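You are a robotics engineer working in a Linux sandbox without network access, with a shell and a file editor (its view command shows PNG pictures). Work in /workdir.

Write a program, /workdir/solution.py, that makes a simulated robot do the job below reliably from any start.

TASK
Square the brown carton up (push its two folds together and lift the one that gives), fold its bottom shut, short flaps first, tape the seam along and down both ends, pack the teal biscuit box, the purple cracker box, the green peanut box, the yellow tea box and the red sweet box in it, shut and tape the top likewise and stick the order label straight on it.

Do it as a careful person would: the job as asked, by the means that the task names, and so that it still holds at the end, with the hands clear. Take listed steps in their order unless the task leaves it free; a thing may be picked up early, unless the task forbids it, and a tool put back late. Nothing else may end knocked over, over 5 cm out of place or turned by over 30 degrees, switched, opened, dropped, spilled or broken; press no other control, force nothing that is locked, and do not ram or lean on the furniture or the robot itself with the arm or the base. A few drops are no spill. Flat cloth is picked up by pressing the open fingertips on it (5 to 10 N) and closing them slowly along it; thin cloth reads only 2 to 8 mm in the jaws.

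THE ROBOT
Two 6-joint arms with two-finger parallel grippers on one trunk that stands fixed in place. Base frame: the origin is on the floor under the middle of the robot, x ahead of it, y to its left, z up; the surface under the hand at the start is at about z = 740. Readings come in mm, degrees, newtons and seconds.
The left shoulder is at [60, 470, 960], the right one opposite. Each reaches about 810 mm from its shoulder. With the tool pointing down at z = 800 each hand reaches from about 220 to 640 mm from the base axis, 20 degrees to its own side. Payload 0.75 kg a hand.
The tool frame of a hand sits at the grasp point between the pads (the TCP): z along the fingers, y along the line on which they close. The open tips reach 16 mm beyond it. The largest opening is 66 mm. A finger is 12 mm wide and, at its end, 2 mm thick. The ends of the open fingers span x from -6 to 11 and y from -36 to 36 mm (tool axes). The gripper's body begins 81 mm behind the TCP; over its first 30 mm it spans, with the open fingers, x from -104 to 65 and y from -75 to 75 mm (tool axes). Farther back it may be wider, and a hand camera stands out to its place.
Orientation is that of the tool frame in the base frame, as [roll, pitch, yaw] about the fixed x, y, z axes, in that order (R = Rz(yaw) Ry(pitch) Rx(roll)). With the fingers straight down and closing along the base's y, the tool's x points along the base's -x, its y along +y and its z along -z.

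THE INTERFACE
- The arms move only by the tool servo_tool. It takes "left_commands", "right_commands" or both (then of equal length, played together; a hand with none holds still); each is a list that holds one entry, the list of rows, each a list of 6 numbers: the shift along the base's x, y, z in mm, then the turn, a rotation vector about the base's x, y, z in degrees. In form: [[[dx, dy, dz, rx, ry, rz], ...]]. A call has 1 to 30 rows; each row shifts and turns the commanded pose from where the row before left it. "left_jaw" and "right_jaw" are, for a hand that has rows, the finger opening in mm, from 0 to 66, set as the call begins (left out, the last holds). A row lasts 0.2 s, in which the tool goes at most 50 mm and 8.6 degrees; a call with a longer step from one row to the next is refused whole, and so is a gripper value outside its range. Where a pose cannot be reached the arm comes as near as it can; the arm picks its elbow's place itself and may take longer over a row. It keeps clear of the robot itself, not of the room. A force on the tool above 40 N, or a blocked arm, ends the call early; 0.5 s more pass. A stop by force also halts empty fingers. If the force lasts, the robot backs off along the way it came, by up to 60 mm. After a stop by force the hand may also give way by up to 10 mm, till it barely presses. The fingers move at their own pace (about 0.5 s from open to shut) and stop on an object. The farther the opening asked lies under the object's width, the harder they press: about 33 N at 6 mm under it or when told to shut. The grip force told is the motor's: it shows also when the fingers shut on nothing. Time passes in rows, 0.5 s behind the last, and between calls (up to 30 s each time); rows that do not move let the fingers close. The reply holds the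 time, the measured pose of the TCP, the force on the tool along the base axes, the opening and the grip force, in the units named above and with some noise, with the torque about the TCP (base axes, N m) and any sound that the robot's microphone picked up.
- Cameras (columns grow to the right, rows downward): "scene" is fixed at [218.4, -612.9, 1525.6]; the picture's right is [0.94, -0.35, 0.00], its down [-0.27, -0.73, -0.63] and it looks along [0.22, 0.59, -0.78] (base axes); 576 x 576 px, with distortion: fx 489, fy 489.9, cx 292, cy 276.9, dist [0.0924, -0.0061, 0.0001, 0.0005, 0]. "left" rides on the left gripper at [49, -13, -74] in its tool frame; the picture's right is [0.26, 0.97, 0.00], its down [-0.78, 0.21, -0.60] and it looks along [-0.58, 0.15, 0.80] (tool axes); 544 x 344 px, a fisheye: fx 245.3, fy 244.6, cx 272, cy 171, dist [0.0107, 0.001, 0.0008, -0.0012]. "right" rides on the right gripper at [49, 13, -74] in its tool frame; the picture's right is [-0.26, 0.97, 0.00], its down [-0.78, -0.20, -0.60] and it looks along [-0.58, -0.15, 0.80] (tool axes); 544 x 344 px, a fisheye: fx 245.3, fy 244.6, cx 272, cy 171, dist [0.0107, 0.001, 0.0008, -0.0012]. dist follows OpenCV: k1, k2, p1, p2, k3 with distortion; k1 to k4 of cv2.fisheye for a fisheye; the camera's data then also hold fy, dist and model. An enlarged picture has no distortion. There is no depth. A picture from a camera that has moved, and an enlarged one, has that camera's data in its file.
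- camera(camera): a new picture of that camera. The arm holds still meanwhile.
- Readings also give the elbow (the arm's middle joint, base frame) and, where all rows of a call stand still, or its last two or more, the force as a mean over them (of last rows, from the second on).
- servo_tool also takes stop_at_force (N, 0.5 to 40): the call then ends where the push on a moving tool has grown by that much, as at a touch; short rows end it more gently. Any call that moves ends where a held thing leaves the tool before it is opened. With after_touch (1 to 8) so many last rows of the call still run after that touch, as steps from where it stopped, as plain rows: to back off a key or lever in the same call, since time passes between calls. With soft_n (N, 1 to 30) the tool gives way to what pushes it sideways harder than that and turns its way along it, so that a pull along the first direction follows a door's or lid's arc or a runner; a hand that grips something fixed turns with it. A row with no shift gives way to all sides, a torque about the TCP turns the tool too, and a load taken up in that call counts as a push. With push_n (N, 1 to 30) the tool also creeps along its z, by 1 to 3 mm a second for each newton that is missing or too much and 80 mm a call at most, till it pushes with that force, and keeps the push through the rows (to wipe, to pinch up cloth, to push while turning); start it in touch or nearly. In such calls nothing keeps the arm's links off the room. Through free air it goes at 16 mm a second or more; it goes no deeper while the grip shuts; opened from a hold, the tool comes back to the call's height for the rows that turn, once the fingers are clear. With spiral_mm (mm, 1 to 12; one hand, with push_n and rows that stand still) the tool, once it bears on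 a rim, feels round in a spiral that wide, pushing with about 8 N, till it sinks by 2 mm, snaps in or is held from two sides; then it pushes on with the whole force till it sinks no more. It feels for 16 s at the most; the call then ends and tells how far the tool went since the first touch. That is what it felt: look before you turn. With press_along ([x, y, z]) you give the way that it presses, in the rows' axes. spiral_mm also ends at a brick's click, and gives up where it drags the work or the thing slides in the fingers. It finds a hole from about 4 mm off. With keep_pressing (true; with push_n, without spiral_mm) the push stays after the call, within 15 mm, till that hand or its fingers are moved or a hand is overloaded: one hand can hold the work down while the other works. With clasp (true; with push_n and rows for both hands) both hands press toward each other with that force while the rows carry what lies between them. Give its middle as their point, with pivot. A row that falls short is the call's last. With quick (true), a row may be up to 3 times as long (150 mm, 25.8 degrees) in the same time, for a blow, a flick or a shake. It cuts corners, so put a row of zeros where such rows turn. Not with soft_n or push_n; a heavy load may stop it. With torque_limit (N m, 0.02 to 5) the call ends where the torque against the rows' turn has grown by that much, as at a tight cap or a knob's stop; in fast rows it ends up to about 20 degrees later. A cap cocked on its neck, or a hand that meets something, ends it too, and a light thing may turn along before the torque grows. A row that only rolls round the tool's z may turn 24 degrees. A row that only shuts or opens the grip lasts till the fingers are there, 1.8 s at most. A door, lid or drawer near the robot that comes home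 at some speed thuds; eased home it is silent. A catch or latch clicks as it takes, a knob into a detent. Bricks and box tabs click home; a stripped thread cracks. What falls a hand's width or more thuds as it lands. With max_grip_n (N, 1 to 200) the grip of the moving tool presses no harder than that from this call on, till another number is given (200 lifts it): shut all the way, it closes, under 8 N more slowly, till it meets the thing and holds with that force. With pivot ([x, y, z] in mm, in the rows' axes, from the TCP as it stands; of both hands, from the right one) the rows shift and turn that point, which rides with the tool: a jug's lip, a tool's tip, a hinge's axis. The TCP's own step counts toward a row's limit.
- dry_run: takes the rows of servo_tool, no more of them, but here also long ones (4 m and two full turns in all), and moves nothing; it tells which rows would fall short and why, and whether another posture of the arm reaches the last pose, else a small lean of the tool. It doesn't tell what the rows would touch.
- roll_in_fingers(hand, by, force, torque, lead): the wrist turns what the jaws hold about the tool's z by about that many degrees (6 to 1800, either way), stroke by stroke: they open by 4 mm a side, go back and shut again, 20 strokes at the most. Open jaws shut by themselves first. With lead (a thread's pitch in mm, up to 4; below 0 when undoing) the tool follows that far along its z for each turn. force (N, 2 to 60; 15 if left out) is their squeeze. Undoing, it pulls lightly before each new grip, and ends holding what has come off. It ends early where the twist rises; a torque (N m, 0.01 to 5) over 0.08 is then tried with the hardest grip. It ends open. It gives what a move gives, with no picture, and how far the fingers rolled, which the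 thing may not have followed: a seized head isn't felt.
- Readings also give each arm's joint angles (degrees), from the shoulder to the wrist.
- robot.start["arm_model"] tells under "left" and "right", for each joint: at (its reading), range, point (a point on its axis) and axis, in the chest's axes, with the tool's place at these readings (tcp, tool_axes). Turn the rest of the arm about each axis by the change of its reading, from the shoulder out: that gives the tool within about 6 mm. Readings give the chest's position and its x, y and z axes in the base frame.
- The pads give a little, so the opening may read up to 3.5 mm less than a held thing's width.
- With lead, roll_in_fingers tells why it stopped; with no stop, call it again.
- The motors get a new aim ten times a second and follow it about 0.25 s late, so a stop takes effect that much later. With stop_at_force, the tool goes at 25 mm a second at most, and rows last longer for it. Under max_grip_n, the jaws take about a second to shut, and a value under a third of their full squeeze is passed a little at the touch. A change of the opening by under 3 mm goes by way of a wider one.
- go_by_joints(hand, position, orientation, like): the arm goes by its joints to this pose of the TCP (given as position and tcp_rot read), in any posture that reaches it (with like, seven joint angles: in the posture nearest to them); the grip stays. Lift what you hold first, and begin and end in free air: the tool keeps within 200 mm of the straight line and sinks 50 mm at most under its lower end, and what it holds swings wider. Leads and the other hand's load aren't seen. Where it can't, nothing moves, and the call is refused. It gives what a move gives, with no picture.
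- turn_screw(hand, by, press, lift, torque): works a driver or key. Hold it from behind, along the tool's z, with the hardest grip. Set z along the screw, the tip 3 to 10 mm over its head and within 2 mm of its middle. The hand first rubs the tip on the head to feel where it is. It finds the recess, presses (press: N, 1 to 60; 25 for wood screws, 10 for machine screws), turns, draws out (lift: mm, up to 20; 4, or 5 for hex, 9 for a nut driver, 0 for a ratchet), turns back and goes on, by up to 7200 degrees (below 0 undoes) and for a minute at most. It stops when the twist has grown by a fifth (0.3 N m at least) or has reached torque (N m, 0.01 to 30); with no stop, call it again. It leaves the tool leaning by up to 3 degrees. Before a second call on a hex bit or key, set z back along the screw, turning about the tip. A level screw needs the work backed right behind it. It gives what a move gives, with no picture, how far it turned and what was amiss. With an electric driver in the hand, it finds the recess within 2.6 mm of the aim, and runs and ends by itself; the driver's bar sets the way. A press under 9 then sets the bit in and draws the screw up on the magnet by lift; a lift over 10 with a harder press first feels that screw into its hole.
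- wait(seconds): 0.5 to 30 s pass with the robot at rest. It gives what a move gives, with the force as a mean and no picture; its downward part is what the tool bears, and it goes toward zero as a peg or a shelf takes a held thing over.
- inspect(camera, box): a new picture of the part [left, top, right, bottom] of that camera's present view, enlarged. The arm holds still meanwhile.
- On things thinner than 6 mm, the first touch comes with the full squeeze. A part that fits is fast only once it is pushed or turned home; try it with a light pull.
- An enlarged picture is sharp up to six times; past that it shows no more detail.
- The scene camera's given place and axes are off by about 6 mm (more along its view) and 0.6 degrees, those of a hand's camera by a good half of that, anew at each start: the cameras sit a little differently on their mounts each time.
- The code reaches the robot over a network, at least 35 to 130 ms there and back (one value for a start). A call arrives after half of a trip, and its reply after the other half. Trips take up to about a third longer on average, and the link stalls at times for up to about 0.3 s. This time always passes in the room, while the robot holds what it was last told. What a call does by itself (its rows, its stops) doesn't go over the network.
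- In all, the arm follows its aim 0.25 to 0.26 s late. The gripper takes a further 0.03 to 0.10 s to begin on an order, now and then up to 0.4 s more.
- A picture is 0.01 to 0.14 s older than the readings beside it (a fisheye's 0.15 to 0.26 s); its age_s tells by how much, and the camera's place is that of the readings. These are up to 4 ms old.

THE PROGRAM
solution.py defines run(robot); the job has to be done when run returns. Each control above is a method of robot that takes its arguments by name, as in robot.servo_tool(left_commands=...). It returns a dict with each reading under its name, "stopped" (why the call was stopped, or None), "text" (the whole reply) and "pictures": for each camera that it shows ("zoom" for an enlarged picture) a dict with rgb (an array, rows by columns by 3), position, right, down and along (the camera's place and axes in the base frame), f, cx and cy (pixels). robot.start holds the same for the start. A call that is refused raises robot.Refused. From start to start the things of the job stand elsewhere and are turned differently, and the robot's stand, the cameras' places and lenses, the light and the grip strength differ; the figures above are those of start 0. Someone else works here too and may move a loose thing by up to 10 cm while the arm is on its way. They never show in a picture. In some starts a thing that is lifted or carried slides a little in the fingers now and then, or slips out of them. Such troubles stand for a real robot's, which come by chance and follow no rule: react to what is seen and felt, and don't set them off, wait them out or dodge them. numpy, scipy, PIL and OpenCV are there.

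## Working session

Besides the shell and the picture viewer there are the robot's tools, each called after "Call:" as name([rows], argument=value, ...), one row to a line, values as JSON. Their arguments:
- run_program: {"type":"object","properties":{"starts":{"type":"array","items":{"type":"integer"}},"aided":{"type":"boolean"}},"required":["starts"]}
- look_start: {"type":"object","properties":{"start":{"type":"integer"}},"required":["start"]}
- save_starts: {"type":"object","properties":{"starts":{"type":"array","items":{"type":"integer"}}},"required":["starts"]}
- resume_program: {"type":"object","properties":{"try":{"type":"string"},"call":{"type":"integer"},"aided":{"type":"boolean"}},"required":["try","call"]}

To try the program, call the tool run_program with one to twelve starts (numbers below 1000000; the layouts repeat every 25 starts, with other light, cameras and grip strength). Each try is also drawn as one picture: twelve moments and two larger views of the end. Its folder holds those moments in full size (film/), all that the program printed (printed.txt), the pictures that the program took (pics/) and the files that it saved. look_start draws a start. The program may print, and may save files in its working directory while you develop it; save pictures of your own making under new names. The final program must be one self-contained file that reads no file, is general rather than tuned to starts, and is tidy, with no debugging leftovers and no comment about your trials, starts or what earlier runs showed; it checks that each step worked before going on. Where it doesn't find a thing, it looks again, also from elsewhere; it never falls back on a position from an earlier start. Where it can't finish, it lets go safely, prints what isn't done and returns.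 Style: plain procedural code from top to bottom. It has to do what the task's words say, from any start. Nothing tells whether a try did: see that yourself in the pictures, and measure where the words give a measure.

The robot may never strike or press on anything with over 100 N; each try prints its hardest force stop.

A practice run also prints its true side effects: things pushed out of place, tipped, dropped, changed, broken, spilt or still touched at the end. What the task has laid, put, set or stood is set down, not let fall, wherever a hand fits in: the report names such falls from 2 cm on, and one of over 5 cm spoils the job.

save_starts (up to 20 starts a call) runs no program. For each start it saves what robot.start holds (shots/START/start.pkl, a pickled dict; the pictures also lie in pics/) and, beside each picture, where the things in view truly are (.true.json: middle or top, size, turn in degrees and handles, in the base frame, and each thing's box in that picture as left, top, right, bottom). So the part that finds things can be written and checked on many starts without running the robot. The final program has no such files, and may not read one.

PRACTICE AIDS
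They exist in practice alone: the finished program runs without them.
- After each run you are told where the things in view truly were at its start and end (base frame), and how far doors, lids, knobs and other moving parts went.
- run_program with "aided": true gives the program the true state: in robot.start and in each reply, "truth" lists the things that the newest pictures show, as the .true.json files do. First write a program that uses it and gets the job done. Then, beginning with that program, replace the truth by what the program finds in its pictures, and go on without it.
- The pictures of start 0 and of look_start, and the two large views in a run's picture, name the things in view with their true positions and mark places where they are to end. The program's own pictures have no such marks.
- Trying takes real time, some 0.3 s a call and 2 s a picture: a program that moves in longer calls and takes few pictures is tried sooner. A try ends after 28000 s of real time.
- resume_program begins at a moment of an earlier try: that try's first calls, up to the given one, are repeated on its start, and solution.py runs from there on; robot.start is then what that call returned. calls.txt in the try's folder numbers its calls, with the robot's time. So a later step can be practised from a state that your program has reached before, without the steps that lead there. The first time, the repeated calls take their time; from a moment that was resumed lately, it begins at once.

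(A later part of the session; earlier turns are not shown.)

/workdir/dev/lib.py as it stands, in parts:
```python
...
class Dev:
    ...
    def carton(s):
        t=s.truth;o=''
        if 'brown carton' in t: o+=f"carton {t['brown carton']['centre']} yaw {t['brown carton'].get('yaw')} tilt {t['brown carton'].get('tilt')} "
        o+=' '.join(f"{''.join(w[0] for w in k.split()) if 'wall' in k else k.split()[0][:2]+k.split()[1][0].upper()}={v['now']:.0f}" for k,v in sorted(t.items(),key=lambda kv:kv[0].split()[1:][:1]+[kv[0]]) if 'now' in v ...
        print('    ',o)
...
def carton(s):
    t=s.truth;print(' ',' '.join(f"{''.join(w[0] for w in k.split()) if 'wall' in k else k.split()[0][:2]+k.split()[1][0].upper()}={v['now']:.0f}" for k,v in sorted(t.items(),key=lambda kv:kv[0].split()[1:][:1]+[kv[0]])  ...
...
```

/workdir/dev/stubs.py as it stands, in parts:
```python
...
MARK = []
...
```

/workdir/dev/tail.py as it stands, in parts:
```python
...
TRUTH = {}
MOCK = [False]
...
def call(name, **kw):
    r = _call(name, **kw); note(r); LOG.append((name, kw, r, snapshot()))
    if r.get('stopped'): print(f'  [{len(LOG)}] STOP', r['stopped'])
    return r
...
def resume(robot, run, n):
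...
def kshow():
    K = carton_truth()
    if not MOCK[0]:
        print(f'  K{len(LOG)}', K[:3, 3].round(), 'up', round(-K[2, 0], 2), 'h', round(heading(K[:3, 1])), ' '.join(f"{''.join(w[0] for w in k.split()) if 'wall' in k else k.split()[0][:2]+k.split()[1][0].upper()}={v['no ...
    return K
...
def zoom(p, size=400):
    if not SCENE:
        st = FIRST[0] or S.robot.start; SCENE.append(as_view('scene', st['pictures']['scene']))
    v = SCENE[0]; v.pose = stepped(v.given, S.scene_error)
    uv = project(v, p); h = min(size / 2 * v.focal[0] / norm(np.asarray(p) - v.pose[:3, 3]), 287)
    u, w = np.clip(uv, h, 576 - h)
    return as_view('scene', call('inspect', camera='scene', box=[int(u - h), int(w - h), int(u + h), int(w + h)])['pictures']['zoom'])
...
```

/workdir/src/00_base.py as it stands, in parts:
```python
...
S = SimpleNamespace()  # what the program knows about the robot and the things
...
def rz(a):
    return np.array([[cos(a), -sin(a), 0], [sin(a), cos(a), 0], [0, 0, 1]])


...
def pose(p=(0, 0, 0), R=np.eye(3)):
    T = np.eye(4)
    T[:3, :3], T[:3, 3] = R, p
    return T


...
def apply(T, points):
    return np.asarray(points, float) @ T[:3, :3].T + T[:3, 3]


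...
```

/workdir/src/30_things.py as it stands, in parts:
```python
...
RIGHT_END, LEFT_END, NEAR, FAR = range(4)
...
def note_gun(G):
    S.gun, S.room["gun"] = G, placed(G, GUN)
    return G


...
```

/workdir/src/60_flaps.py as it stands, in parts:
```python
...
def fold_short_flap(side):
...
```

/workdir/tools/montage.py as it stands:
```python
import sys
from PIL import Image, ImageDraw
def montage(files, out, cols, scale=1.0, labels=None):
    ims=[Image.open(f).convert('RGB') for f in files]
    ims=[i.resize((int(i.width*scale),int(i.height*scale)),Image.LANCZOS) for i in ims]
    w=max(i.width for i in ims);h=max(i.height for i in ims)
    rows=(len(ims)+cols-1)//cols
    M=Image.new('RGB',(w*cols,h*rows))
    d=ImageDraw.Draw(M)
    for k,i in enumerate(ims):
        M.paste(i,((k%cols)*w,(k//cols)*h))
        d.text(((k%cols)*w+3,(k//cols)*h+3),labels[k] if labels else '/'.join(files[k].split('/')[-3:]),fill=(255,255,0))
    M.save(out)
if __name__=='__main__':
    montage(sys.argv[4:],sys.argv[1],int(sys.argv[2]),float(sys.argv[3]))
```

```bash
cd /workdir; cat src/80_pack.py dev/stubs.py dev/tail.py exp/pack1.py
```

```text
# ---------------------------------------------------------------- packing

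GRIP_DEPTH, GRIP_INSET, PACK_TILT = 10, 15, 26
# The hand fits only into the middle of the carton, so each box is lowered there and pushes the one before it aside.
# Along the carton: where it is lowered, how far it pushes and where it stays.
PACKING = (("teal", -30, -30, -30), ("green", 29, -36, 34), ("yellow", -22, 37, 36), ("purple", -24, -24, -24), ("red", 0, 0, 0))


def box_grasp(name, turn, along, tilt, roll=0, depth=GRIP_DEPTH):
    """The tool pose in a box's frame."""
    return pose(R=rz(turn)) @ tip(vec(along, 0, BOXES[name][2] / 2 - depth), aim(0, tilt, roll))


def from_above(T, cost=0.0, **more):
    return option([shifted(T, UP * 55 - T[:3, 2] * 15), T], cost, **more)


def packing_grasps(name, T):
    grasps = [(box_grasp(name, turn, BOXES[name][0] / 2 - GRIP_INSET, tilt), tilt) for turn in (0, 180) for tilt in (14, 20, 26)]
    return [from_above(T @ grasp, (tilt - 14) / 3, grasp=grasp) for grasp, tilt in grasps]


def jaw_for(name):
    return min(66, BOXES[name][1] + 20)


def holds_box(arm, name):
    return -5 < opening(arm) - BOXES[name][1] < 3


def pick_box(arm, name, options):
    """Grips the box in the best of these ways and lifts it. Tells whether the hand has it."""
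    expected = S.boxes[name]
    best = approach(arm, options, jaw_for(name), f"the {name} box", [name])
    rise = best.way[0][:3, 3] - best.way[1][:3, 3]
    found = find_box(name)
    if norm(difference(expected, found) / (12, 12, 12, 6, 6, 6)) > 1:
        return False
    T = found @ best.grasp
    run_way(arm, [shifted(T, rise), shifted(T, UP * 20)])
    settle(arm)
    run_way(arm, T, speed=10)
    if (where(arm) - T)[2, 3] < 5:
        settle(arm)
        run_way(arm, goal(arm), 0, hold=3)
    mark("gripped")
    if holds_box(arm, name):
        S.grasp, to_tool = best.grasp, inverse(best.grasp)
        S.load[arm] = load_of([block(to_tool, BOXES[name])], 1, to_tool[:3, 3])
        run_way(arm, shifted(T, rise), speed=18)
        mark("lifted")
    if holds_box(arm, name):
        del S.room[name]
        return True
    S.load[arm] = EMPTY
    run_way(arm, goal(arm), 66, hold=2)
    run_way(arm, shifted(T, rise), speed=18)
    return False


def put_box(arm, name, places):
    best = approach(arm, places, opening(arm), f"a place for the {name} box", least=-2)
    T = best.way[1]
    run_way(arm, shifted(T, UP * 12))
    settle(arm)
    run_way(arm, shifted(T, -UP), speed=8, hold=1)
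    run_way(arm, goal(arm), jaw_for(name), hold=2)
    S.load[arm] = EMPTY
    run_way(arm, best.way[0], speed=20)
    note_box(name, T @ inverse(S.grasp))


def free_round(name, T):
    """How far the box would be from the other things on the table."""
    others = stacked([b for thing, blocks in S.room.items() if thing not in (name, "table") for b in blocks])
    return distances(surface([block(T, BOXES[name])], 25), others).min()


def packer_for(name, T, packers, least):
    """The arm that can grip a box lying so in the way that packing needs, if there is one."""
    ranked = [(best.score, arm) for arm in packers if (best := choose(arm, packing_grasps(name, T), jaw_for(name), [name, *ARMS], least=5))]
    return max(ranked)[1] if ranked and max(ranked)[0] > least else None


def handy_places(name, carrier, packers):
    """Places on the table from which the box can be packed, the likeliest first."""
    places = []
    for arm, x, y, swing in itertools.product(packers, range(345, 630, 35), range(-330, 340, 35), (0, -25, 25)):
        reach = [norm((x, y) - SHOULDER[a][:2]) for a in (arm, carrier)]
        T = on_table(x, y, heading((x, y) - SHOULDER[arm][:2]) + swing, BOXES[name][2] / 2)
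        if max(reach) < 690 and y < S.leftmost and (room := free_round(name, T)) > 20:
            places.append((sum(max(0, r - 540) for r in reach) + abs(swing) - 2 * min(room, 50), T))
    return (T for _, T in sorted(places, key=lambda place: place[0]) if packer_for(name, T, packers, 16))


def any_grasps(name, T):
    grasps = [(box_grasp(name, turn, along * BOXES[name][0], tilt, roll, 14), tilt / 15 + abs(along) * 4)
              for turn in (0, 180) for along in (0, -0.3) for tilt in (0, 18, 34, 48) for roll in (0, 180)]
    return [from_above(T @ grasp, cost, grasp=grasp) for grasp, cost in grasps]


def carry_nearer(name, packers):
    """Carries the box to a handy place, if a hand can grip it where it lies."""
    ranked = [(best.score, arm, best) for arm in ARMS for grasp in any_grasps(name, S.boxes[name])
              if (best := choose(arm, [grasp], jaw_for(name), [name, *ARMS], least=5))]
    places = {arm: list(itertools.islice(handy_places(name, arm, packers), 14)) for arm in {entry[1] for entry in ranked}}
    for _, arm, grasp in sorted(ranked, key=lambda entry: -entry[0]):
        ends = [from_above(T @ pose(R=rz(turn)) @ grasp.grasp, k / 2) for k, T in enumerate(places[arm]) for turn in (0, 180)]
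        end = choose(arm, ends, jaw_for(name), [name, *ARMS], least=8)
        if end:
            park(ARMS[arm == "left"])
            if pick_box(arm, name, [option(grasp.way, grasp=grasp.grasp)]):
                put_box(arm, name, [option(end.way)])
            return True
    return False


def drag_nearer(name):
    """Pulls a box that no hand can grip towards the nearer shoulder, with the spread fingertips on its top."""
    T, size = S.boxes[name], BOXES[name]
    arm = min(ARMS, key=lambda arm: norm(T[:3, 3] - SHOULDER[arm]))
    home, options = heading(SHOULDER[arm] - T[:3, 3]), []
    for way_off, distance, twist in itertools.product((0, -25, 25, -50, 50, -75, 75), (70, 110), (0, -25, 25, -50, 50)):
        step = np.r_[rz(home + way_off)[:, 0] * distance, 0, 0, twist]
        end = stepped(T, step)
        room = min(free_round(name, stepped(T, step * t)) for t in (0.25, 0.5, 0.75, 1))
        awkward = norm((end[:3, 3] - SHOULDER[arm])[:2]) - 90 * abs(cos(turn_of(end) - home))
        for side, tilt in itertools.product((90, -90), (35, 45, 55)) if room > 6 else ():
            press = tip(vec(0, 0, size[2] / 2), aim(side, tilt))
            way = [shifted(T @ press, UP * 35), T @ press, end @ press, shifted(end @ press, UP * 45)]
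            options.append(option(way, max(awkward - 560, 0) / 4 - min(room, 25) / 2 + abs(twist) / 12, press=press, step=step))
    park(ARMS[arm == "left"])
    best = approach(arm, options, min(size[0] - 30, 60), f"the {name} box", [name])
    T = find_box(name)
    run_way(arm, shifted(T @ best.press, UP * 12))
    settle(arm)
    end = stepped(T, best.step)
    run_way(arm, [T @ best.press, pressing(T @ best.press, -UP * 6)], speed=6, hold=1)
    mark("pressed")
    run_way(arm, pressing(end @ best.press, -UP * 6), speed=10, turn=4, hold=1)
    mark("dragged")
    run_way(arm, [end @ best.press, shifted(end @ best.press, UP * 45)], speed=15)
    note_box(name, end)


def take_box(name, packers):
    """Moves the box till an arm can pack it, picks it up, and returns that arm."""
    for _ in range(9):
        arm = packer_for(name, find_box(name), packers, 10)
        if arm:
            park(ARMS[arm == "left"])
            if pick_box(arm, name, packing_grasps(name, S.boxes[name])):
                return arm
        elif not carry_nearer(name, packers):
            drag_nearer(name)
    raise Trouble(f"the {name} box could not be picked up")


def in_carton(carton, u, z):
    """The hand leans across the carton, so that its two cameras pass the long flaps."""
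    return carton.pose @ tip(vec(u, -44, z), ry(-u / 5) @ aim(-90, PACK_TILT))


def packers_of(carton):
    way = [in_carton(carton, *place) for place in ((0, 260), (-37, 57), (37, 57))]
    return [arm for arm in ARMS if choose(arm, [option(way)], 50, ["carton", *ARMS])]


def pack_box(name, lowered, pushed, stays):
    arm = take_box(name, packers_of(find_carton()))
    carton = find_carton()
    floor = 49 if name == "red" else 8
    height = max(57, floor + 2 - apply(in_carton(standing(np.eye(4), 0), 0, 0), S.load[arm].points)[:, 2].min())
    way = [in_carton(carton, lowered, z) for z in (265, height + 45, height)]
    approach(arm, [option(way)], opening(arm), "the carton", ["carton"], least=-2)
    settle(arm, within=4)
    run_way(arm, way[1], speed=20)
    settle(arm)
    mark("in")
    run_way(arm, way[2], speed=8)
    mark("down")
    if pushed != lowered:
        run_way(arm, in_carton(carton, pushed, height), speed=8, hold=1)
        mark("pushed")
        run_way(arm, in_carton(carton, stays, height), speed=12)
    run_way(arm, goal(arm), opening(arm) + 12, hold=2)
    S.load[arm] = EMPTY
    mark("released")
    run_way(arm, in_carton(carton, stays, 235), speed=25)


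# ======== truth stubs
def mark(tag):
    if MOCK[0]: return
    W = S.carton.pose if 'carton' in vars(S) else np.eye(4)
    show(tag, [a for a in ARMS if norm(S.q[a] - PARK) > 1], W)
    if MARK: MARK[0](tag)
MARK = []
def refresh():
    if not MOCK[0]: call('inspect', camera='scene', box=[0, 0, 576, 576]) if False else None
def true_carton():
    K = carton_truth(); W = work(K); legs = LEGS if K[2, 0] < 0 else 0; end = 'bottom' if legs else 'top'; c = standing(W, legs)
    for k, v in TRUTH.items():
        if end + ' flap' in k:
            p = apply(inverse(W), v['pivot']); c.flaps[(LEFT_END if p[0] > 0 else RIGHT_END) if abs(p[0]) > abs(p[1]) else (NEAR if p[1] > 0 else FAR)] = v['now']
    return c
def find_carton():
    if MOCK[0]: return S.carton
    kshow(); return note_carton(true_carton())
def true_box(name):
    t = next((v for k, v in TRUTH.items() if k.startswith(name) and k.endswith('box')), None)
    return t and pose(t['centre'], rz(t['yaw']))
def find_box(name):
    T = None if MOCK[0] else true_box(name)
    return S.boxes[name] if T is None else note_box(name, T)
def bshow():
    if MOCK[0]: return
    W = true_carton().pose
    print('   boxes', ' '.join(f"{k.split()[0]} {apply(inverse(W), v['centre']).round().astype(int)} y{wrap(v['yaw'] - turn_of(W) - 90, 180):.0f} t{v['tilt']}" for k, v in TRUTH.items() if k.endswith('box') and norm(apply(inverse(W), v['centre'])[:2]) < 130))
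def stub_room(start):
    T = {}
    for f in glob.glob(f'/workdir/shots/{start % 25}/pics/*.true.json'):
        j = __import__('json').load(open(f)); T.update({t['name']: t for t in (j if isinstance(j, list) else j['things'])})
    S.room, S.boxes = furniture(), {}
    for k, t in T.items():
        if k.endswith('box'): note_box(k.split()[0], pose(t['centre'], rz(t['yaw'])))
    t = T['order label']; note_label(pose(t['centre'], rz(t['yaw'] + 90)))
    return T
def mock_width(arm):
    p = apply(goal(arm), FINGERTIP)
    for name, blocks in S.room.items():
        if (name in BOXES or name == 'gun') and distances(p[None], stacked(blocks)).min() < -3: return 22 if name == 'gun' else BOXES[name][1] - 2
    return 0


# ======== dev tail
import atexit, pickle, glob, copy, sys
np.set_printoptions(precision=1, suppress=True, linewidth=200)
LOG = []
TRUTH = {}
MOCK = [False]
_call = call
def snapshot(): return copy.deepcopy({k: v for k, v in vars(S).items() if k not in ('robot', 'views', 'bundle')})
def note(r):
    if 'truth' in r:
        TRUTH.clear(); TRUTH.update({t['name'].replace('brown carton ', ''): t for t in r['truth']})
def call(name, **kw):
    r = _call(name, **kw); note(r); LOG.append((name, kw, r, snapshot()))
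    if r.get('stopped'): print(f'  [{len(LOG)}] STOP', r['stopped'])
    return r
def save_log():
    if not MOCK[0] and hasattr(S, 'robot'): pickle.dump((FIRST[0] or S.robot.start, LOG), open('log2.pkl', 'wb'))
FIRST = [None]
atexit.register(save_log)
def resume(robot, run, n):
    st, log = pickle.load(open(logfile(run), 'rb'))
    FIRST[0] = st; LOG[:] = log[:n]; vars(S).update(copy.deepcopy(log[n - 1][3])); S.robot = robot
    for e in LOG: note(e[2])
    vars(S).setdefault('load', dict.fromkeys(ARMS, EMPTY))
    if log[n - 1][2].get('stopped'):
        for a in ARMS:
            if a + '_commands' in log[n - 1][1]: restart_from_reading(a)
    if MOCK[0]: robot.sync(S, LOG)
def show(tag='', arms=ARMS, W=np.eye(4)):
    if MOCK[0]: return
    o = f"[{len(LOG)}] {tag}"
    for a in arms:
        T = where(a); Wi = inverse(W); p = apply(Wi, apply(T, FINGERTIP)); g = apply(Wi, apply(goal(a), FINGERTIP))
        o += f" |{a[0].upper()} {p.round().astype(int)} e{(p - g).round().astype(int)} r{norm(difference(goal(a), T)[3:]):.0f} F{(Wi[:3, :3] @ felt(a)).round().astype(int)} w{opening(a):.0f}"
    for l in S.reading['text'].split('\n'):
        if not l.startswith(('time_s', 'left_', 'right_', 'chest', 'left joints', 'right joints', 'stops so far', 'stopped')) and l.strip(): o += ' >>' + l[:160]
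    print(o)

def logfile(run, name='log2.pkl'): return (glob.glob(f'/workdir/runs/{run}/{name}') or sorted(glob.glob(f'/workdir/runs/{run}*/{name}')))[0]
def resume_old(robot, run, n):
    st, log = pickle.load(open(logfile(run, 'log.pkl'), 'rb'))
    vars(S).update(pickle.load(open(logfile('044_start2'), 'rb'))[1][-1][3]); S.robot = robot; FIRST[0] = st
    for name, kw, r, cmd in log[:n]:
        note(r)
        if 'left_position' in r: S.reading = r
    for a in ARMS: restart_from_reading(a)
    S.command = {a: log[n - 1][3][a].copy() for a in ARMS}
    LOG[:] = [(name, kw, r, snapshot()) for name, kw, r, cmd in log[:n]]
    if MOCK[0]: robot.sync(S, LOG)
KP = {'brown carton': (0, 0, -76.75), 'back wall': (0, 0, 76.75), 'left wall': (0, 111.75, 0), 'right wall': (0, -111.75, 0)}
for _e, _s in (('bottom', -1), ('top', 1)):
    KP.update({f'front {_e} flap': (_s * 55.5, 0, -76.75), f'back {_e} flap': (_s * 55.5, 0, 76.75), f'left {_e} flap': (_s * 51.5, 111.75, 0), f'right {_e} flap': (_s * 51.5, -111.75, 0)})
def carton_truth():
    """x: towards the top end, y: towards the left wall, z: towards the back wall"""
    a = np.array([KP[k] for k in TRUTH if k in KP], float); b = np.array([v['pivot'] if 'flap' in k else v['centre'] for k, v in TRUTH.items() if k in KP], float)
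    R = Rotation.align_vectors(b - b.mean(0), a - a.mean(0))[0].as_matrix()
    return pose(b.mean(0) - R @ a.mean(0), R)
def work(K):
    u = K[:3, 1] * vec(1, 1, 0); u = unit(u if u[1] > 0 else -u)
    return pose(vec(K[0, 3], K[1, 3], 740), rz(heading(u)))
def kshow():
    K = carton_truth()
    if not MOCK[0]:
        print(f'  K{len(LOG)}', K[:3, 3].round(), 'up', round(-K[2, 0], 2), 'h', round(heading(K[:3, 1])), ' '.join(f"{''.join(w[0] for w in k.split()) if 'wall' in k else k.split()[0][:2]+k.split()[1][0].upper()}={v['now']:.0f}" for k, v in sorted(TRUTH.items()) if 'now' in v and ('wall' in k and k[0] == 'b' or 'flap' in k and abs(v['now']) > 2.5)))
    return K
SCENE = []
def zoom(p, size=400):
    if not SCENE:
        st = FIRST[0] or S.robot.start; SCENE.append(as_view('scene', st['pictures']['scene']))
    v = SCENE[0]; v.pose = stepped(v.given, S.scene_error)
    uv = project(v, p); h = min(size / 2 * v.focal[0] / norm(np.asarray(p) - v.pose[:3, 3]), 287)
    u, w = np.clip(uv, h, 576 - h)
    return as_view('scene', call('inspect', camera='scene', box=[int(u - h), int(w - h), int(u + h), int(w + h)])['pictures']['zoom'])
_spell = spell_out
def spell_out(starts, paths, speed, turn):
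    rows = _spell(starts, paths, speed, turn)
    for a in rows if MOCK[0] and 'room' in vars(S) and not QUIET[0] else ():
        o = ''; other = ARMS[a == 'left']
        for name, blocks in {**S.room, **({} if other in rows else {other: arm_blocks(other, S.q[other], opening(other))})}.items():
            st = stacked(blocks); c = min(clearance(a, r[0], st, opening(a), S.load[a]) for r in rows[a])
            if c < 8 and not (name == 'carton' and c > -1.9 and c < 8 and any(norm(r[1]) for r in rows[a])): o += f' {name} {c:.0f}'
        if o: print(f'   call {len(LOG) + 1} {a}:{o}')
    return rows
QUIET = [False]
def gun_truth():
    t = TRUTH['red tape gun']; c = vec(*t['centre']); v = c - vec(*t['handles'][0]); y = where('right')[:3, 1]
    if 'grasp' in vars(S): y = y * np.sign(S.grasp[1, 1])
    x = unit(v - y * (v @ y))
    return pose(c, np.column_stack([x, y, np.cross(x, y)]))
def gshow():
    if MOCK[0] or 'red tape gun' not in TRUTH: return S.grasp
    G = inverse(gun_truth()) @ where('right'); print('  tool in gun', G[:3, 3], 'beta', round(heading((-G[2, 2], G[0, 2]))), {k: v for k, v in TRUTH['red tape gun'].items() if k in ('yaw', 'tilt')}); return G
def run(robot):
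    resume(robot, '056', 210); note_neighbours(S.gun); S.leftmost = 326
    def cb(tag):
        if tag in ('down', 'pushed', 'released'): bshow()
    MARK.append(cb)
    for plan in PACKING[1:]:
        print(plan, packers_of(S.carton))
        if not MOCK[0]: look('scene')
        pack_box(*plan); find_carton(); bshow(); S.room.pop(plan[0], None)
    park(*ARMS); zoom(apply(S.carton.pose, (0, 0, 100)), 420)
    slide_carton(on_table(410, -55, 145)); park(*ARMS); find_carton(); bshow(); zoom(apply(S.carton.pose, (0, 0, 100)), 420)
```

```bash
cd /workdir; cat tools/build.py tools/mock2.py tools/last.py dev/sol.py; timeout 60 python tools/build.py exp/pack1.py; tail -12 solution.py
```

```text
"""build.py [exp file]: solution.py = src/* (+ dev tail + experiment)"""
import sys,glob
src=''.join(open(f).read() for f in sorted(glob.glob('/workdir/src/*.py')))
if len(sys.argv)>1: src+=open('/workdir/dev/tail.py').read()+open('/workdir/dev/stubs.py').read()+'\n\n'+open(sys.argv[1]).read()
open('/workdir/solution.py','w').write(src)
"""runs solution.py against a kinematic stand-in"""
import sys,os,copy,pickle;import numpy as np;os.chdir('/tmp')
g={};exec(compile(open('/workdir/solution.py').read(),'/workdir/solution.py','exec'),g);g['MOCK'][0]=True
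from types import SimpleNamespace;G=SimpleNamespace(**g);S=G.S
class Robot:
    def __init__(s):
        s.start=pickle.load(open(f'/workdir/shots/{sys.argv[1] if len(sys.argv)>1 else 2}/start.pkl','rb'));s.r=s.start;s.t=0;s.n=0;s.pics=dict(s.start['pictures'])
        s.q={a:np.delete(np.array(s.r[a+'_joint angles']),2) for a in G.ARMS};s.cmd={a:G.forward(a,s.q[a]) for a in G.ARMS};s.jaw={a:66 for a in G.ARMS}
    def sync(s,S,log):
        s.r=S.reading;s.cmd=copy.deepcopy(S.command);s.q={a:G.nearest(a,s.cmd[a],S.q[a]) for a in G.ARMS};s.n=len(log);s.jaw={a:s.r[a+'_gripper_width'] for a in G.ARMS}
    def reply(s):
        r={k:v for k,v in s.r.items() if k not in('truth','pictures')};r['stopped']=None;r['text']='';r['time_s']=round(s.t,1);r['pictures']={}
        for a in G.ARMS:
            q=S.q[a]-S.offset[a];T=G.forward(a,q)
            r[a+'_position']=list(T[:3,3]);r[a+'_tcp_rot']=list(G.Rotation.from_matrix(T[:3,:3]).as_euler('xyz',degrees=True));r[a+'_joint angles']=list(np.insert(q,2,0));r[a+'_gripper_width']=s.jaw[a]
        return r
    def servo_tool(s,**k):
        s.n+=1;seq={a:[s.q[a]] for a in G.ARMS}
        for a in G.ARMS:
            s.jaw[a]=k.get(a+'_jaw',s.jaw[a]) if k.get(a+'_jaw')!=0 else g['mock_width'](a);rows=k.get(a+'_commands',[[]])[0];worst=99;q5=99;jump=0
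            for w in rows:
                assert np.linalg.norm(w[:3])<=50 and np.linalg.norm(w[3:])<=8.6
                s.cmd[a]=G.stepped(s.cmd[a],np.array(w));q=G.nearest(a,s.cmd[a],s.q[a])
                if q is None: worst=-99;continue
                jump=max(jump,np.abs(q-s.q[a]).max());s.q[a]=q;worst=min(worst,G.margin(q));q5=min(q5,abs(q[4]));seq[a].append(q)
            if rows: n=len(rows)
            if worst<2 or jump>20: print(f'!! call {s.n} {a} margin {worst:.0f} q5 {q5:.0f} jump {jump:.0f}',s.q[a],s.cmd[a][:3,3])
        s.t+=.2*n+.6
        if 'check_rows' in g: g['check_rows'](s.n,seq,s.jaw)
        return s.reply()
    def go_by_joints(s,hand,position,orientation,like):
        s.n+=1;s.cmd[hand]=G.pose(position,G.Rotation.from_euler('xyz',orientation,degrees=True).as_matrix());s.q[hand]=G.nearest(hand,s.cmd[hand],s.q[hand]);return s.reply()
    def wait(s,seconds): s.n+=1;s.t+=seconds;return s.reply()
    def camera(s,camera,**k): s.n+=1;return {'pictures':{camera:s.pics[camera],'zoom':s.pics[camera]},'stopped':None,'text':''}
    inspect=camera
R=Robot();g['run'](R);print('mock ok, time',round(R.t),'calls',R.n)
import sys,glob,subprocess
# montage of the last n pictures of the newest (or named) run
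n=int(sys.argv[1]);cols=sys.argv[2];sc=sys.argv[3];run=sys.argv[4] if len(sys.argv)>4 else sorted(glob.glob('/workdir/runs/*'))[-1].split('/')[-1]
f=sorted(glob.glob(f'/workdir/runs/{run}*/pics/*.png'))[-n:]
subprocess.run(['python','/workdir/tools/montage.py','/workdir/view/m.png',cols,sc]+f)
"""from sol import * : the program's functions for offline work"""
import glob as _g
for _f in sorted(_g.glob('/workdir/src/*.py'))+['/workdir/dev/tail.py','/workdir/dev/stubs.py']: exec(compile(open(_f).read(),_f,'exec'))
MOCK[0]=True
from PIL import Image
import json,time
def put(ims,cols=1,name='/workdir/view/m.png',scale=1):
    h=max(i.shape[0] for i in ims);w=max(i.shape[1] for i in ims);R=(len(ims)+cols-1)//cols
    M=np.zeros((h*R,w*cols,3),np.uint8)
    for k,i in enumerate(ims):
        if i.ndim==2: i=np.dstack([i]*3)
        M[k//cols*h:k//cols*h+i.shape[0],k%cols*w:k%cols*w+i.shape[1]]=i
    if scale!=1: M=cv2.resize(M,None,fx=scale,fy=scale,interpolation=cv2.INTER_AREA)
    Image.fromarray(M).save(name)
def getlog(run): return pickle.load(open(logfile(run),'rb'))
def logviews(log,final=None):
    """views of all pictures in a log; final = state whose calibration to use"""
    V=[]
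    for n,(name,kw,r,st) in enumerate(log):
        if name in('camera','inspect'):
            vars(S).update(copy.deepcopy(st))
            if final: vars(S).update({k:copy.deepcopy(final[k]) for k in('offset','mount','scene_error')})
            v=as_view(kw['camera'],r['pictures'][kw['camera'] if name=='camera' else 'zoom']);v.n=n+1;v.truth=r.get('truth');v.state=st;V.append(v)
    return V

def run(robot):
    resume(robot, '056', 210); note_neighbours(S.gun); S.leftmost = 326
    def cb(tag):
        if tag in ('down', 'pushed', 'released'): bshow()
    MARK.append(cb)
    for plan in PACKING[1:]:
        print(plan, packers_of(S.carton))
        if not MOCK[0]: look('scene')
        pack_box(*plan); find_carton(); bshow(); S.room.pop(plan[0], None)
    park(*ARMS); zoom(apply(S.carton.pose, (0, 0, 100)), 420)
    slide_carton(on_table(410, -55, 145)); park(*ARMS); find_carton(); bshow(); zoom(apply(S.carton.pose, (0, 0, 100)), 420)
```

Call:
resume_program(try="056_start2", call=210, aided=true)

```text
start 2: the program ran to its end; ended at 567 s after 98 calls; force stops 0; side effects: none; picture: runs/057_start2/film.png
truly, at the start (base frame, mm): brown carton middle [434.0, 50.0, 742.0], turned -90.0 degrees; teal biscuit box middle [359.0, 225.0, 758.0], turned 2.0 degrees; brown carton inside top [384.0, 50.0, 818.0], turned -90.0 degrees; purple cracker box middle [319.0, 326.0, 760.0], turned 175.0 degrees; green peanut box middle [509.0, 253.0, 757.0], turned -135.0 degrees; yellow tea box middle [667.0, 123.0, 761.0], turned 96.0 degrees; red sweet box middle [606.0, 313.0, 753.0], turned -93.0 degrees; order label middle [649.0, -145.0, 815.0], turned -90.0 degrees; brown carton back bottom flap middle [340.0, -100.0, 751.0],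 turned to 0.0 degrees (shut 90.0, open 0.0); brown carton front bottom flap middle [340.0, 50.0, 742.0], turned to 0.0 degrees (shut 90.0, open 0.0); brown carton back wall middle [434.0, -100.0, 751.0], turned to 178.0 degrees (shut 90.0, open 0.0); brown carton left bottom flap middle [344.0, 85.0, 748.0], turned to 0.0 degrees (shut 90.0, open 0.0); brown carton left wall middle [434.0, 85.0, 748.0], turned to 2.0 degrees (shut 90.0, open 0.0); brown carton back top flap middle [528.0, -100.0, 751.0], turned to 0.0 degrees (shut 90.0, open 0.0); brown carton front top flap middle [528.0, 50.0, 742.0], turned to 0.0 degrees (shut 90.0, open 0.0); brown carton left top flap middle [524.0, 85.0, 748.0], turned to 0.0 degrees (shut 90.0, open 0.0)
truly, at the end (base frame, mm): brown carton middle [455.0, 12.0, 797.0], turned -37.0 degrees; teal biscuit box middle [482.0, -92.0, 765.0], turned 59.0 degrees; purple cracker box middle [437.0, -51.0, 766.0], turned -125.0 degrees; green peanut box middle [351.0, 13.0, 764.0], turned -127.0 degrees; yellow tea box middle [396.0, -14.0, 768.0], turned -126.0 degrees; red sweet box middle [425.0, -28.0, 800.0], turned 52.0 degrees; order label middle [649.0, -145.0, 815.0], turned -90.0 degrees; blue towel middle [385.0, -545.0, 767.0], its own corners [[467.0, -512.0, 768.0], [392.0, -566.0, 752.0], [437.0, -632.0, 756.0], [357.0, -468.0, 748.0]], 21% lying open; white tray middle [389.0, -540.0, 754.0], turned -90.0 degrees; brown carton back top flap middle [368.0, -114.0, 891.0], turned to 0.7 degrees (shut 90.0, open 0.0); red tape gun middle [483.0, -311.0, 769.0], turned 2.0 degrees; yellow collar middle [564.0, -445.0, 762.0], turned 85.0 degrees; brown carton back wall middle [367.0, -114.0, 797.0], turned to 92.2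 degrees (shut 90.0, open 0.0); red ticket holder middle [584.0, -501.0, 766.0], turned 175.0 degrees; silver stem middle [618.0, -448.0, 796.0], turned 75.0 degrees; brown carton right top flap middle [501.0, -118.0, 887.0], turned to -0.0 degrees (shut 90.0, open 0.0)
truly, parts that move: brown carton back bottom flap turns from 90 (shut) to 0 (open) degrees: 0 at the start, 0 to 90.2 on the way, 90 at the end; brown carton front bottom flap turns from 90 (shut) to 0 (open) degrees: 0 at the start, 0 to 90.2 on the way, 90.2 at the end; brown carton back wall turns from 90 (shut) to 0 (open) degrees: 178 at the start, 92.2 to 178 on the way, 92.2 at the end; brown carton left bottom flap turns from 90 (shut) to 0 (open) degrees: 0 at the start, 0 to 89.8 on the way, 89.8 at the end; brown carton left wall turns from 90 (shut) to 0 (open) degrees: 2 at the start, 2 to 87.9 on the way, 87.8 at the end; brown carton back top flap turns from 90 (shut) to 0 (open) degrees: 0 at the start, 0 to 0.7 on the way, 0.7 at the end; brown carton front top flap turns from 90 (shut) to 0 (open) degrees: 0 at the start, 0 to 0 on the way, -0 at the end; brown carton left top flap turns from 90 (shut) to 0 (open) degrees: 0 at the start, -0.4 to 1.2 on the way, -0.4 at the end
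24] y-1 t0 yellow [ 36 -22  49] y-1 t7
[265] released |L [ 38 -45  57] e[ 2 -1  0] r0 F[-8 -4 -3] w62
   boxes teal [-81  -7  25] y5 t0 green [ 86 -17  24] y-1 t0 yellow [ 34 -21  28] y-0 t8
  K266 [371.  15. 797.] up -1.0 h 88 bw=92 frB=90
   boxes teal [-81  -8  25] y5 t0 green [ 86 -16  24] y-1 t0 yellow [ 34 -22  28] y0 t8
('purple', -24, -24, -24) ['left']
  K267 [371.  15. 797.] up -1.0 h 88 bw=92 frB=90
[273] gripped |L [309  25  29] e[ 2  1 -1] r0 F[-1 -2  0] w46
[274] lifted |L [307  28  97] e[ 0  0 -2] r1 F[ 0 -2 -7] w46
  K274 [372.  14. 797.] up -1.0 h 88 baB=90 bw=92
[279] in |L [-23 -46 102] e[ 1 -2 -2] r0 F[-14  -7  -4] w46
[280] down |L [-22 -46  57] e[ 2 -2 -2] r0 F[-2 -1  4] w46
   boxes teal [-81  -8  25] y5 t0 purple [-21 -12  43] y2 t13 green [ 86 -17  24] y-1 t0 yellow [ 34 -22  28] y0 t8
[281] released |L [-23 -46  57] e[ 1 -2 -2] r0 F[-3 -2  2] w58
   boxes teal [-81  -8  25] y5 t0 purple [-21 -16  26] y1 t5 green [ 86 -17  24] y-1 t0 yellow [ 34 -22  28] y0 t8
  K282 [371.  15. 797.] up -1.0 h 88 bw=92 frB=90
   boxes teal [-81  -8  25] y5 t0 purple [-21 -16  26] y1 t5 green [ 86 -16  24] y-1 t0 yellow [ 34 -22  28] y0 t8
('red', 0, 0, 0) ['left']
  K283 [371.  15. 797.] up -1.0 h 88 bw=92 riB=90
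[290] gripped |L [ 288 -222   17] e[0 0 1] r0 F[ 2 14  2] w39
[291] lifted |L [ 294 -225   85] e[ 2 -3  0] r0 F[-1 -3 -6] w39
  K291 [372.  15. 797.] up -1.0 h 87 
[293] in |L [ -1 -45 122] e[-1 -1 -1] r0 F[-1  0  3] w39
[294] down |L [ -1 -44  78] e[-1  0 -1] r0 F[2 2 3] w39
   boxes teal [-81  -8  25] y5 t0 purple [-21 -16  26] y1 t5 green [ 86 -17  24] y-1 t0 yellow [ 35 -22  28] y0 t8 red [  3 -25  73] y-3 t12
[295] released |L [ -1 -44  75] e[-1  0 -3] r0 F[-1  0  1] w51
   boxes teal [-81  -8  25] y5 t0 purple [-21 -16  26] y1 t5 green [ 86 -17  24] y-1 t0 yellow [ 35 -22  28] y0 t8 red [  3 -27  60] y-3 t4
  K296 [371.  14. 797.] up -1.0 h 88 baB=90 bw=92
   boxes teal [-81  -8  25] y5 t0 purple [-21 -16  26] y1 t5 green [ 86 -17  24] y-1 t0 yellow [ 35 -22  28] y0 t8 red [  3 -27  60] y-3 t4
  K298 [371.  15. 797.] up -1.0 h 87 
[303] clasped |L [117  -7  68] e[ 4 -7 -2] r1 F[16  5  6] w60 |R [-117   -4   70] e[-3 -4  0] r1 F[-20   6   8] w0
[304] moved |L [-7 51 67] e[ 0 -3 -3] r1 F[12  9  4] w60 |R [-135 -144   70] e[-7 -5  0] r1 F[-13   7   1] w0
  K307 [411. -52. 797.] up -1.0 h 144 bw=92
   boxes teal [-81  -8  25] y5 t0 purple [-21 -16  26] y1 t5 green [ 86 -18  24] y-1 t0 yellow [ 34 -22  28] y-0 t8 red [  2 -27  60] y-2 t4
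```

```bash
cd /workdir; head -40 runs/057_start2/printed.txt | cut -c1-200; ls runs/057_start2/pics | tail -5; python tools/last.py 2 2 1
```

```text
('green', 29, -36, 34) ['left']
  K211 [373.  13. 797.] up -1.0 h 87 bw=92 frB=90
[219] gripped |L [ 268 -146   25] e[ 0 -1  1] r0 F[-4 -8 -6] w0
[229] gripped |L [ 209 -140   23] e[ 1  0 -1] r0 F[-2 -2  0] w45
[230] lifted |L [ 204 -138   92] e[-2 -1 -2] r0 F[ 0 -2 -7] w45
  K230 [374.  13. 797.] up -1.0 h 88 baB=90 bw=92 frB=90
[235] in |L [ 28 -45 103] e[-1 -1  1] r0 F[-1  0  3] w45
[236] down |L [ 27 -46  57] e[-2 -2  0] r0 F[1 0 3] w45
   boxes teal [-30  -6  25] y1 t7 green [ 29 -13  47] y2 t14
[237] pushed |L [-37 -47  57] e[-1 -3  0] r0 F[9 5 2] w45
   boxes teal [-81  -9  25] y4 t0 green [-30 -16  48] y4 t14
[239] released |L [ 36 -46  58] e[ 2 -2  1] r0 F[-4 -3 -5] w57
   boxes teal [-81  -8  25] y5 t0 green [ 45 -17  24] y2 t0
  K240 [372.   8. 797.] up -1.0 h 88 bw=92 frB=90
   boxes teal [-81  -9  25] y5 t0 green [ 45 -16  24] y2 t0
('yellow', -22, 37, 36) ['left', 'right']
  K241 [372.   8. 797.] up -1.0 h 88 bw=92 frB=90
[247] pressed |L [ 120 -290   47] e[-4  1  5] r1 F[ 0  2 11] w50
[248] dragged |L [ 223 -266   48] e[-9  2  6] r2 F[ -8 -12   2] w49
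[256] gripped |L [ 211 -278   31] e[-1  0 -1] r0 F[ 3 10  4] w50
[257] lifted |L [ 216 -274   97] e[-2  1 -4] r0 F[-2 -6 -6] w50
  K257 [373.   9. 797.] up -1.0 h 88 frB=90
[261] in |L [-22 -43 101] e[ 0  1 -1] r0 F[-2  0  3] w50
[262] down |L [-22 -45  56] e[ 0 -1 -1] r0 F[0 0 3] w50
   boxes teal [-81  -9  25] y5 t0 green [ 45 -17  24] y2 t0 yellow [-18 -22  48] y-1 t4
[263] pushed |L [ 36 -44  56] e[-1  0 -1] r0 F[-10  -7  -5] w50
   boxes teal [-82  -8  25] y5 t0 green [ 87 -17  24] y-1 t0 yellow [ 36 -22  49] y-1 t7
[265] released |L [ 38 -45  57] e[ 2 -1  0] r0 F[-8 -4 -3] w62
   boxes teal [-81  -7  25] y5 t0 green [ 86 -17  24] y-1 t0 yellow [ 34 -21  28] y-0 t8
  K266 [371.  15. 797.] up -1.0 h 88 bw=92 frB=90
   boxes teal [-81  -8  25] y5 t0 green [ 86 -16  24] y-1 t0 yellow [ 34 -22  28] y0 t8
('purple', -24, -24, -24) ['left']
  K267 [371.  15. 797.] up -1.0 h 88 bw=92 frB=90
[273] gripped |L [309  25  29] e[ 2  1 -1] r0 F[-1 -2  0] w46
[274] lifted |L [307  28  97] e[ 0  0 -2] r1 F[ 0 -2 -7] w46
  K274 [372.  14. 797.] up -1.0 h 88 baB=90 bw=92
[279] in |L [-23 -46 102] e[ 1 -2 -2] r0 F[-14  -7  -4] w46
[280] down |L [-22 -46  57] e[ 2 -2 -2] r0 F[-2 -1  4] w46
   boxes teal [-81  -8  25] y5 t0 purple [-21 -12  43] y2 t13 green [ 86 -17  24] y-1 t0 yellow [ 34 -22  28] y0 t8
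[281] released |L [-23 -46  57] e[ 1 -2 -2] r0 F[-3 -2  2] w58
351_scene.png
367_zoom.json
367_zoom.png
378_zoom.json
378_zoom.png
```

View /workdir/view/m.png

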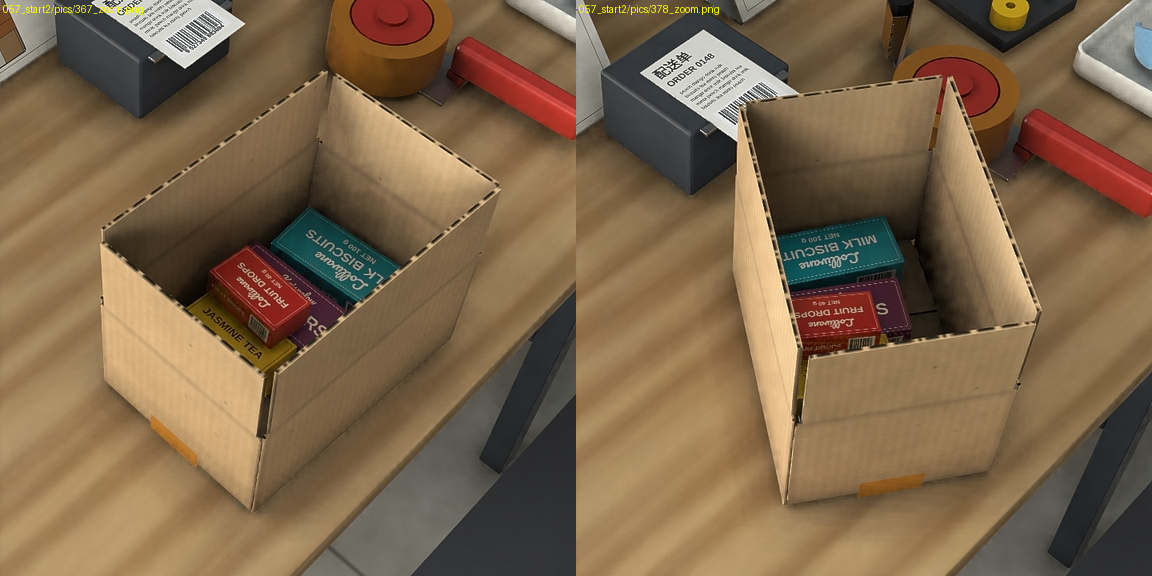

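```bash
cd /workdir; tail -3 runs/057_start2/calls.txt | cut -c1-200
cat >> dev/stubs.py <<'E'
def find_gun():
    t = None if MOCK[0] else TRUTH.get('red tape gun')
    return S.gun if t is None else note_gun(pose(t['centre'], rz(t['yaw'])))
E
cat > exp/top1.py <<'E'
def run(robot):
    resume(robot, '057', 307)
    def cb(tag):
        kshow()
    MARK.append(cb)
    for side in (RIGHT_END, LEFT_END):
        fold_short_flap(side); call('wait', seconds=2); kshow()
    zoom(apply(S.carton.pose, (0, 0, 100)), 420)
E
python tools/build.py exp/top1.py; timeout 300 python tools/mock2.py 2
```

```text
306 562.5 s servo_tool
307 566.6 s servo_tool
308 566.6 s inspect
   call 309 right: carton 6
   call 317 right: carton 6
mock ok, time 58 calls 324
```

Call:
resume_program(try="057_start2", call=307, aided=true)

```text
start 2: the program crashed; ended at 580 s after 7 calls; force stops 1, the hardest at 40 N; side effects: order box front top is still touched; green peanut box was let fall 2 cm into its place; red sweet box was let fall 5 cm into its place; picture: runs/058_start2/film.png
truly, at the start (base frame, mm): brown carton middle [434.0, 50.0, 742.0], turned -90.0 degrees; teal biscuit box middle [359.0, 225.0, 758.0], turned 2.0 degrees; brown carton inside top [384.0, 50.0, 818.0], turned -90.0 degrees; purple cracker box middle [319.0, 326.0, 760.0], turned 175.0 degrees; green peanut box middle [509.0, 253.0, 757.0], turned -135.0 degrees; yellow tea box middle [667.0, 123.0, 761.0], turned 96.0 degrees; red sweet box middle [606.0, 313.0, 753.0], turned -93.0 degrees; order label middle [649.0, -145.0, 815.0], turned -90.0 degrees; brown carton back bottom flap middle [340.0, -100.0, 751.0], turned to 0.0 degrees (shut 90.0, open 0.0); brown carton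 front bottom flap middle [340.0, 50.0, 742.0], turned to 0.0 degrees (shut 90.0, open 0.0); brown carton back wall middle [434.0, -100.0, 751.0], turned to 178.0 degrees (shut 90.0, open 0.0); brown carton left bottom flap middle [344.0, 85.0, 748.0], turned to 0.0 degrees (shut 90.0, open 0.0); brown carton left wall middle [434.0, 85.0, 748.0], turned to 2.0 degrees (shut 90.0, open 0.0); brown carton back top flap middle [528.0, -100.0, 751.0], turned to 0.0 degrees (shut 90.0, open 0.0); brown carton front top flap middle [528.0, 50.0, 742.0], turned to 0.0 degrees (shut 90.0, open 0.0); brown carton left top flap middle [524.0, 85.0, 748.0], turned to 0.0 degrees (shut 90.0, open 0.0)
truly, at the end (base frame, mm): brown carton middle [439.0, 30.0, 797.0], turned -99.0 degrees; teal biscuit box middle [359.0, -43.0, 766.0], turned -3.0 degrees; brown carton inside top [362.0, 41.0, 748.0], turned -99.0 degrees; purple cracker box middle [323.0, 329.0, 760.0], turned 174.0 degrees; green peanut box middle [390.0, 121.0, 765.0], turned 171.0 degrees; yellow tea box middle [388.0, 69.0, 768.0], turned 172.0 degrees; red sweet box middle [386.0, 22.0, 764.0], turned -7.0 degrees; order label middle [649.0, -145.0, 815.0], turned -90.0 degrees; brown carton front top flap middle [443.0, 29.0, 891.0], turned to -6.0 degrees (shut 90.0, open 0.0); brown carton right top flap middle [346.0, -72.0, 888.0], turned to -0.0 degrees (shut 90.0, open 0.0); brown carton right wall middle [345.0, -72.0, 798.0], turned to 87.8 degrees (shut 90.0, open 0.0); brown carton front bottom flap middle [400.0, 35.0, 742.0], turned to 90.1 degrees (shut 90.0, open 0.0); brown carton right bottom flap middle [349.0, -34.0, 746.0], turned to 89.8 degrees (shut 90.0, open 0.0); brown carton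 left top flap middle [380.0, 149.0, 888.0], turned to -0.4 degrees (shut 90.0, open 0.0); brown carton back top flap middle [287.0, 47.0, 893.0], turned to 0.7 degrees (shut 90.0, open 0.0); brown carton back bottom flap middle [323.0, 42.0, 743.0], turned to 90.0 degrees (shut 90.0, open 0.0)
truly, parts that move: brown carton back bottom flap turns from 90 (shut) to 0 (open) degrees: 0 at the start, 0 to 90.1 on the way, 90 at the end; brown carton front bottom flap turns from 90 (shut) to 0 (open) degrees: 0 at the start, 0 to 90.2 on the way, 90.1 at the end; brown carton back wall turns from 90 (shut) to 0 (open) degrees: 178 at the start, 92.2 to 178 on the way, 92.2 at the end; brown carton left bottom flap turns from 90 (shut) to 0 (open) degrees: 0 at the start, 0 to 89.9 on the way, 89.8 at the end; brown carton left wall turns from 90 (shut) to 0 (open) degrees: 2 at the start, 2 to 87.8 on the way, 87.8 at the end; brown carton back top flap turns from 90 (shut) to 0 (open) degrees: 0 at the start, 0 to 0.7 on the way, 0.7 at the end; brown carton front top flap turns from 90 (shut) to 0 (open) degrees: 0 at the start, -6 to 6.1 on the way, -6 at the end; brown carton left top flap turns from 90 (shut) to 0 (open) degrees: 0 at the start, -0.4 to 1.2 on the way, -0.4 at the end
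  K307 [411. -52. 797.] up -1.0 h 144 bw=92
[312] 22 |R [-99 -42 159] e[  3   5 -11] r2 F[-1 -5  1] w0
  K312 [368.  37. 798.] up -1.0 h 85 frB=90 riB=90
[313] 80 |R [-58 -41 121] e[-3  1  0] r1 F[ 0  8 12] w0
  K313 [361.  39. 797.] up -1.0 h 82 baB=90 frB=90 frT=6 riB=90
  [314] STOP stopped in row 10 (right hand): the force on the tool passed its limit at 40 N (the readings are from after the stop); the commanded pose is now the measured one
Traceback (most recent call last):
  File "solution.py", line 1453, in run
    fold_short_flap(side); call('wait', seconds=2); kshow()
    ~~~~~~~~~~~~~~~^^^^^^
  File "solution.py", line 872, in fold_short_flap
    run_way("right", [pressing(T, -UP * 9) for T in way[10:]], speed=8, turn=4)
    ~~~~~~~^^^^^^^^^^^^^^^^^^^^^^^^^^^^^^^^^^^^^^^^^^^^^^^^^^^^^^^^^^^^^^^^^^^^
  File "solution.py", line 541, in run_way
    raise Trouble(f"the {arm} arm was stopped: {reason}")
<run_path>.Trouble: the right arm was stopped: stopped in row 10 (right hand): the force on the tool passed its limit at 40 N (the readings are from after the stop); the commanded pose is now the measured one
```

View /workdir/runs/058_start2/film.png

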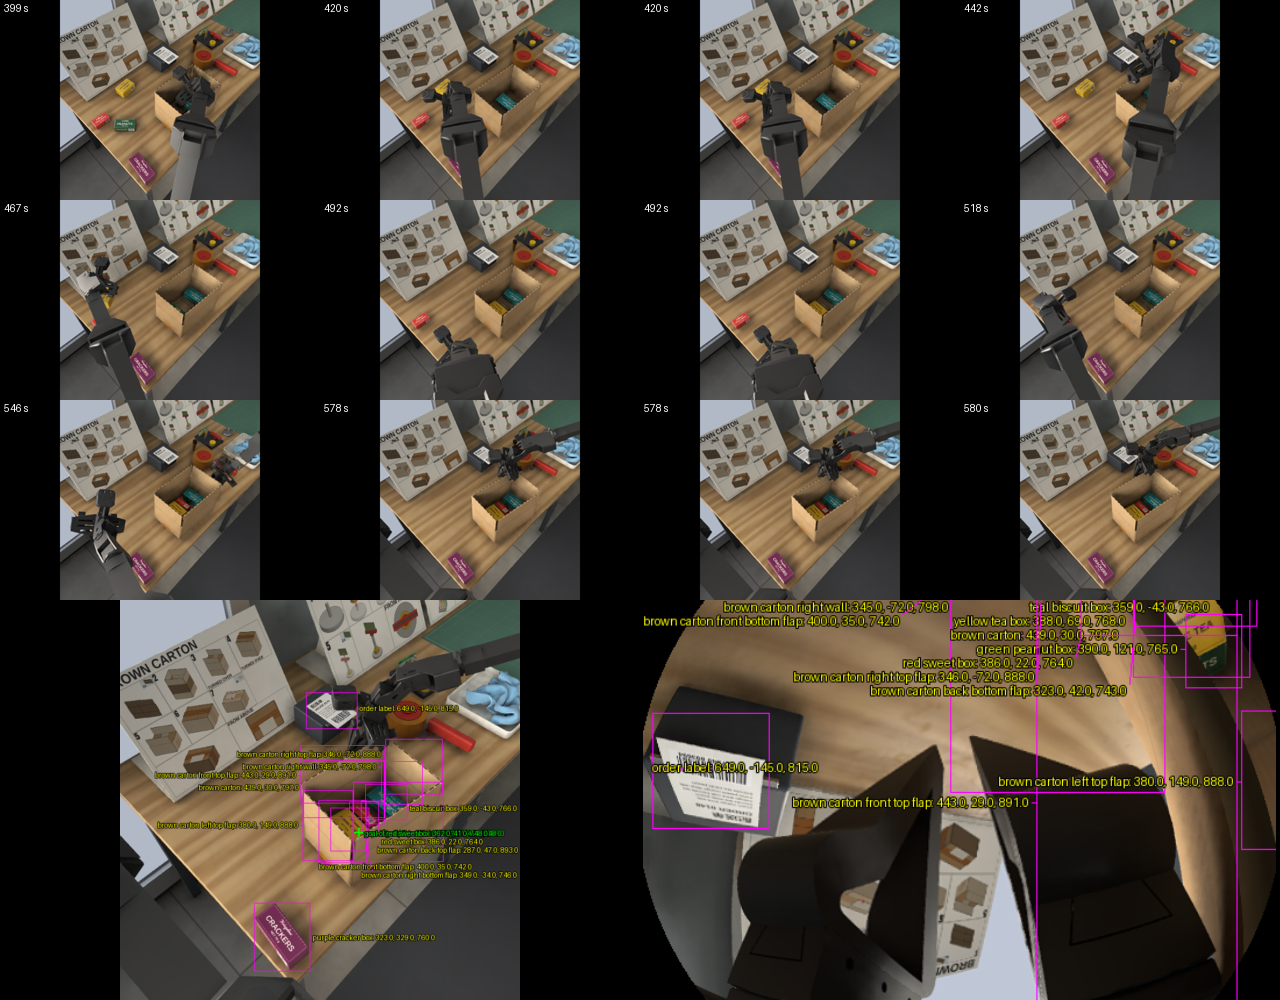

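```bash
cd /workdir; ls runs/058_start2 runs/058_start2/film; diff <(head -307 runs/057_start2/calls.txt) <(head -307 runs/058_start2/calls.txt) | head -20; sed -n '205,215p' runs/057_start2/calls.txt
```

```text
runs/058_start2:
calls.txt
film
film.png
log2.pkl
printed.txt
solution.py

runs/058_start2/film:
00_399s.png
01_420s.png
02_420s.png
03_442s.png
04_467s.png
05_492s.png
06_492s.png
07_518s.png
08_546s.png
09_578s.png
10_578s.png
11_580s.png
274,307c274,307
< 274 493.1 s servo_tool
< 275 497.1 s servo_tool
< 276 499.4 s servo_tool
< 277 500.2 s servo_tool
< 278 501.1 s servo_tool
< 279 501.8 s servo_tool
< 280 503.6 s servo_tool
< 281 504.9 s servo_tool
< 282 507.1 s servo_tool
< 283 507.3 s camera
< 284 511.2 s servo_tool
< 285 512.4 s servo_tool
< 286 513.1 s servo_tool
< 287 513.9 s servo_tool
< 288 515.0 s servo_tool
< 289 515.8 s servo_tool
< 290 517.4 s servo_tool
< 291 518.8 s servo_tool
< 292 523.4 s servo_tool
205 392.9 s servo_tool
206 395.2 s servo_tool
207 396.0 s servo_tool
208 397.8 s servo_tool
209 399.0 s servo_tool
210 401.2 s servo_tool
211 401.4 s camera
212 405.1 s servo_tool
213 406.2 s servo_tool
214 407.0 s servo_tool
215 407.7 s servo_tool
```

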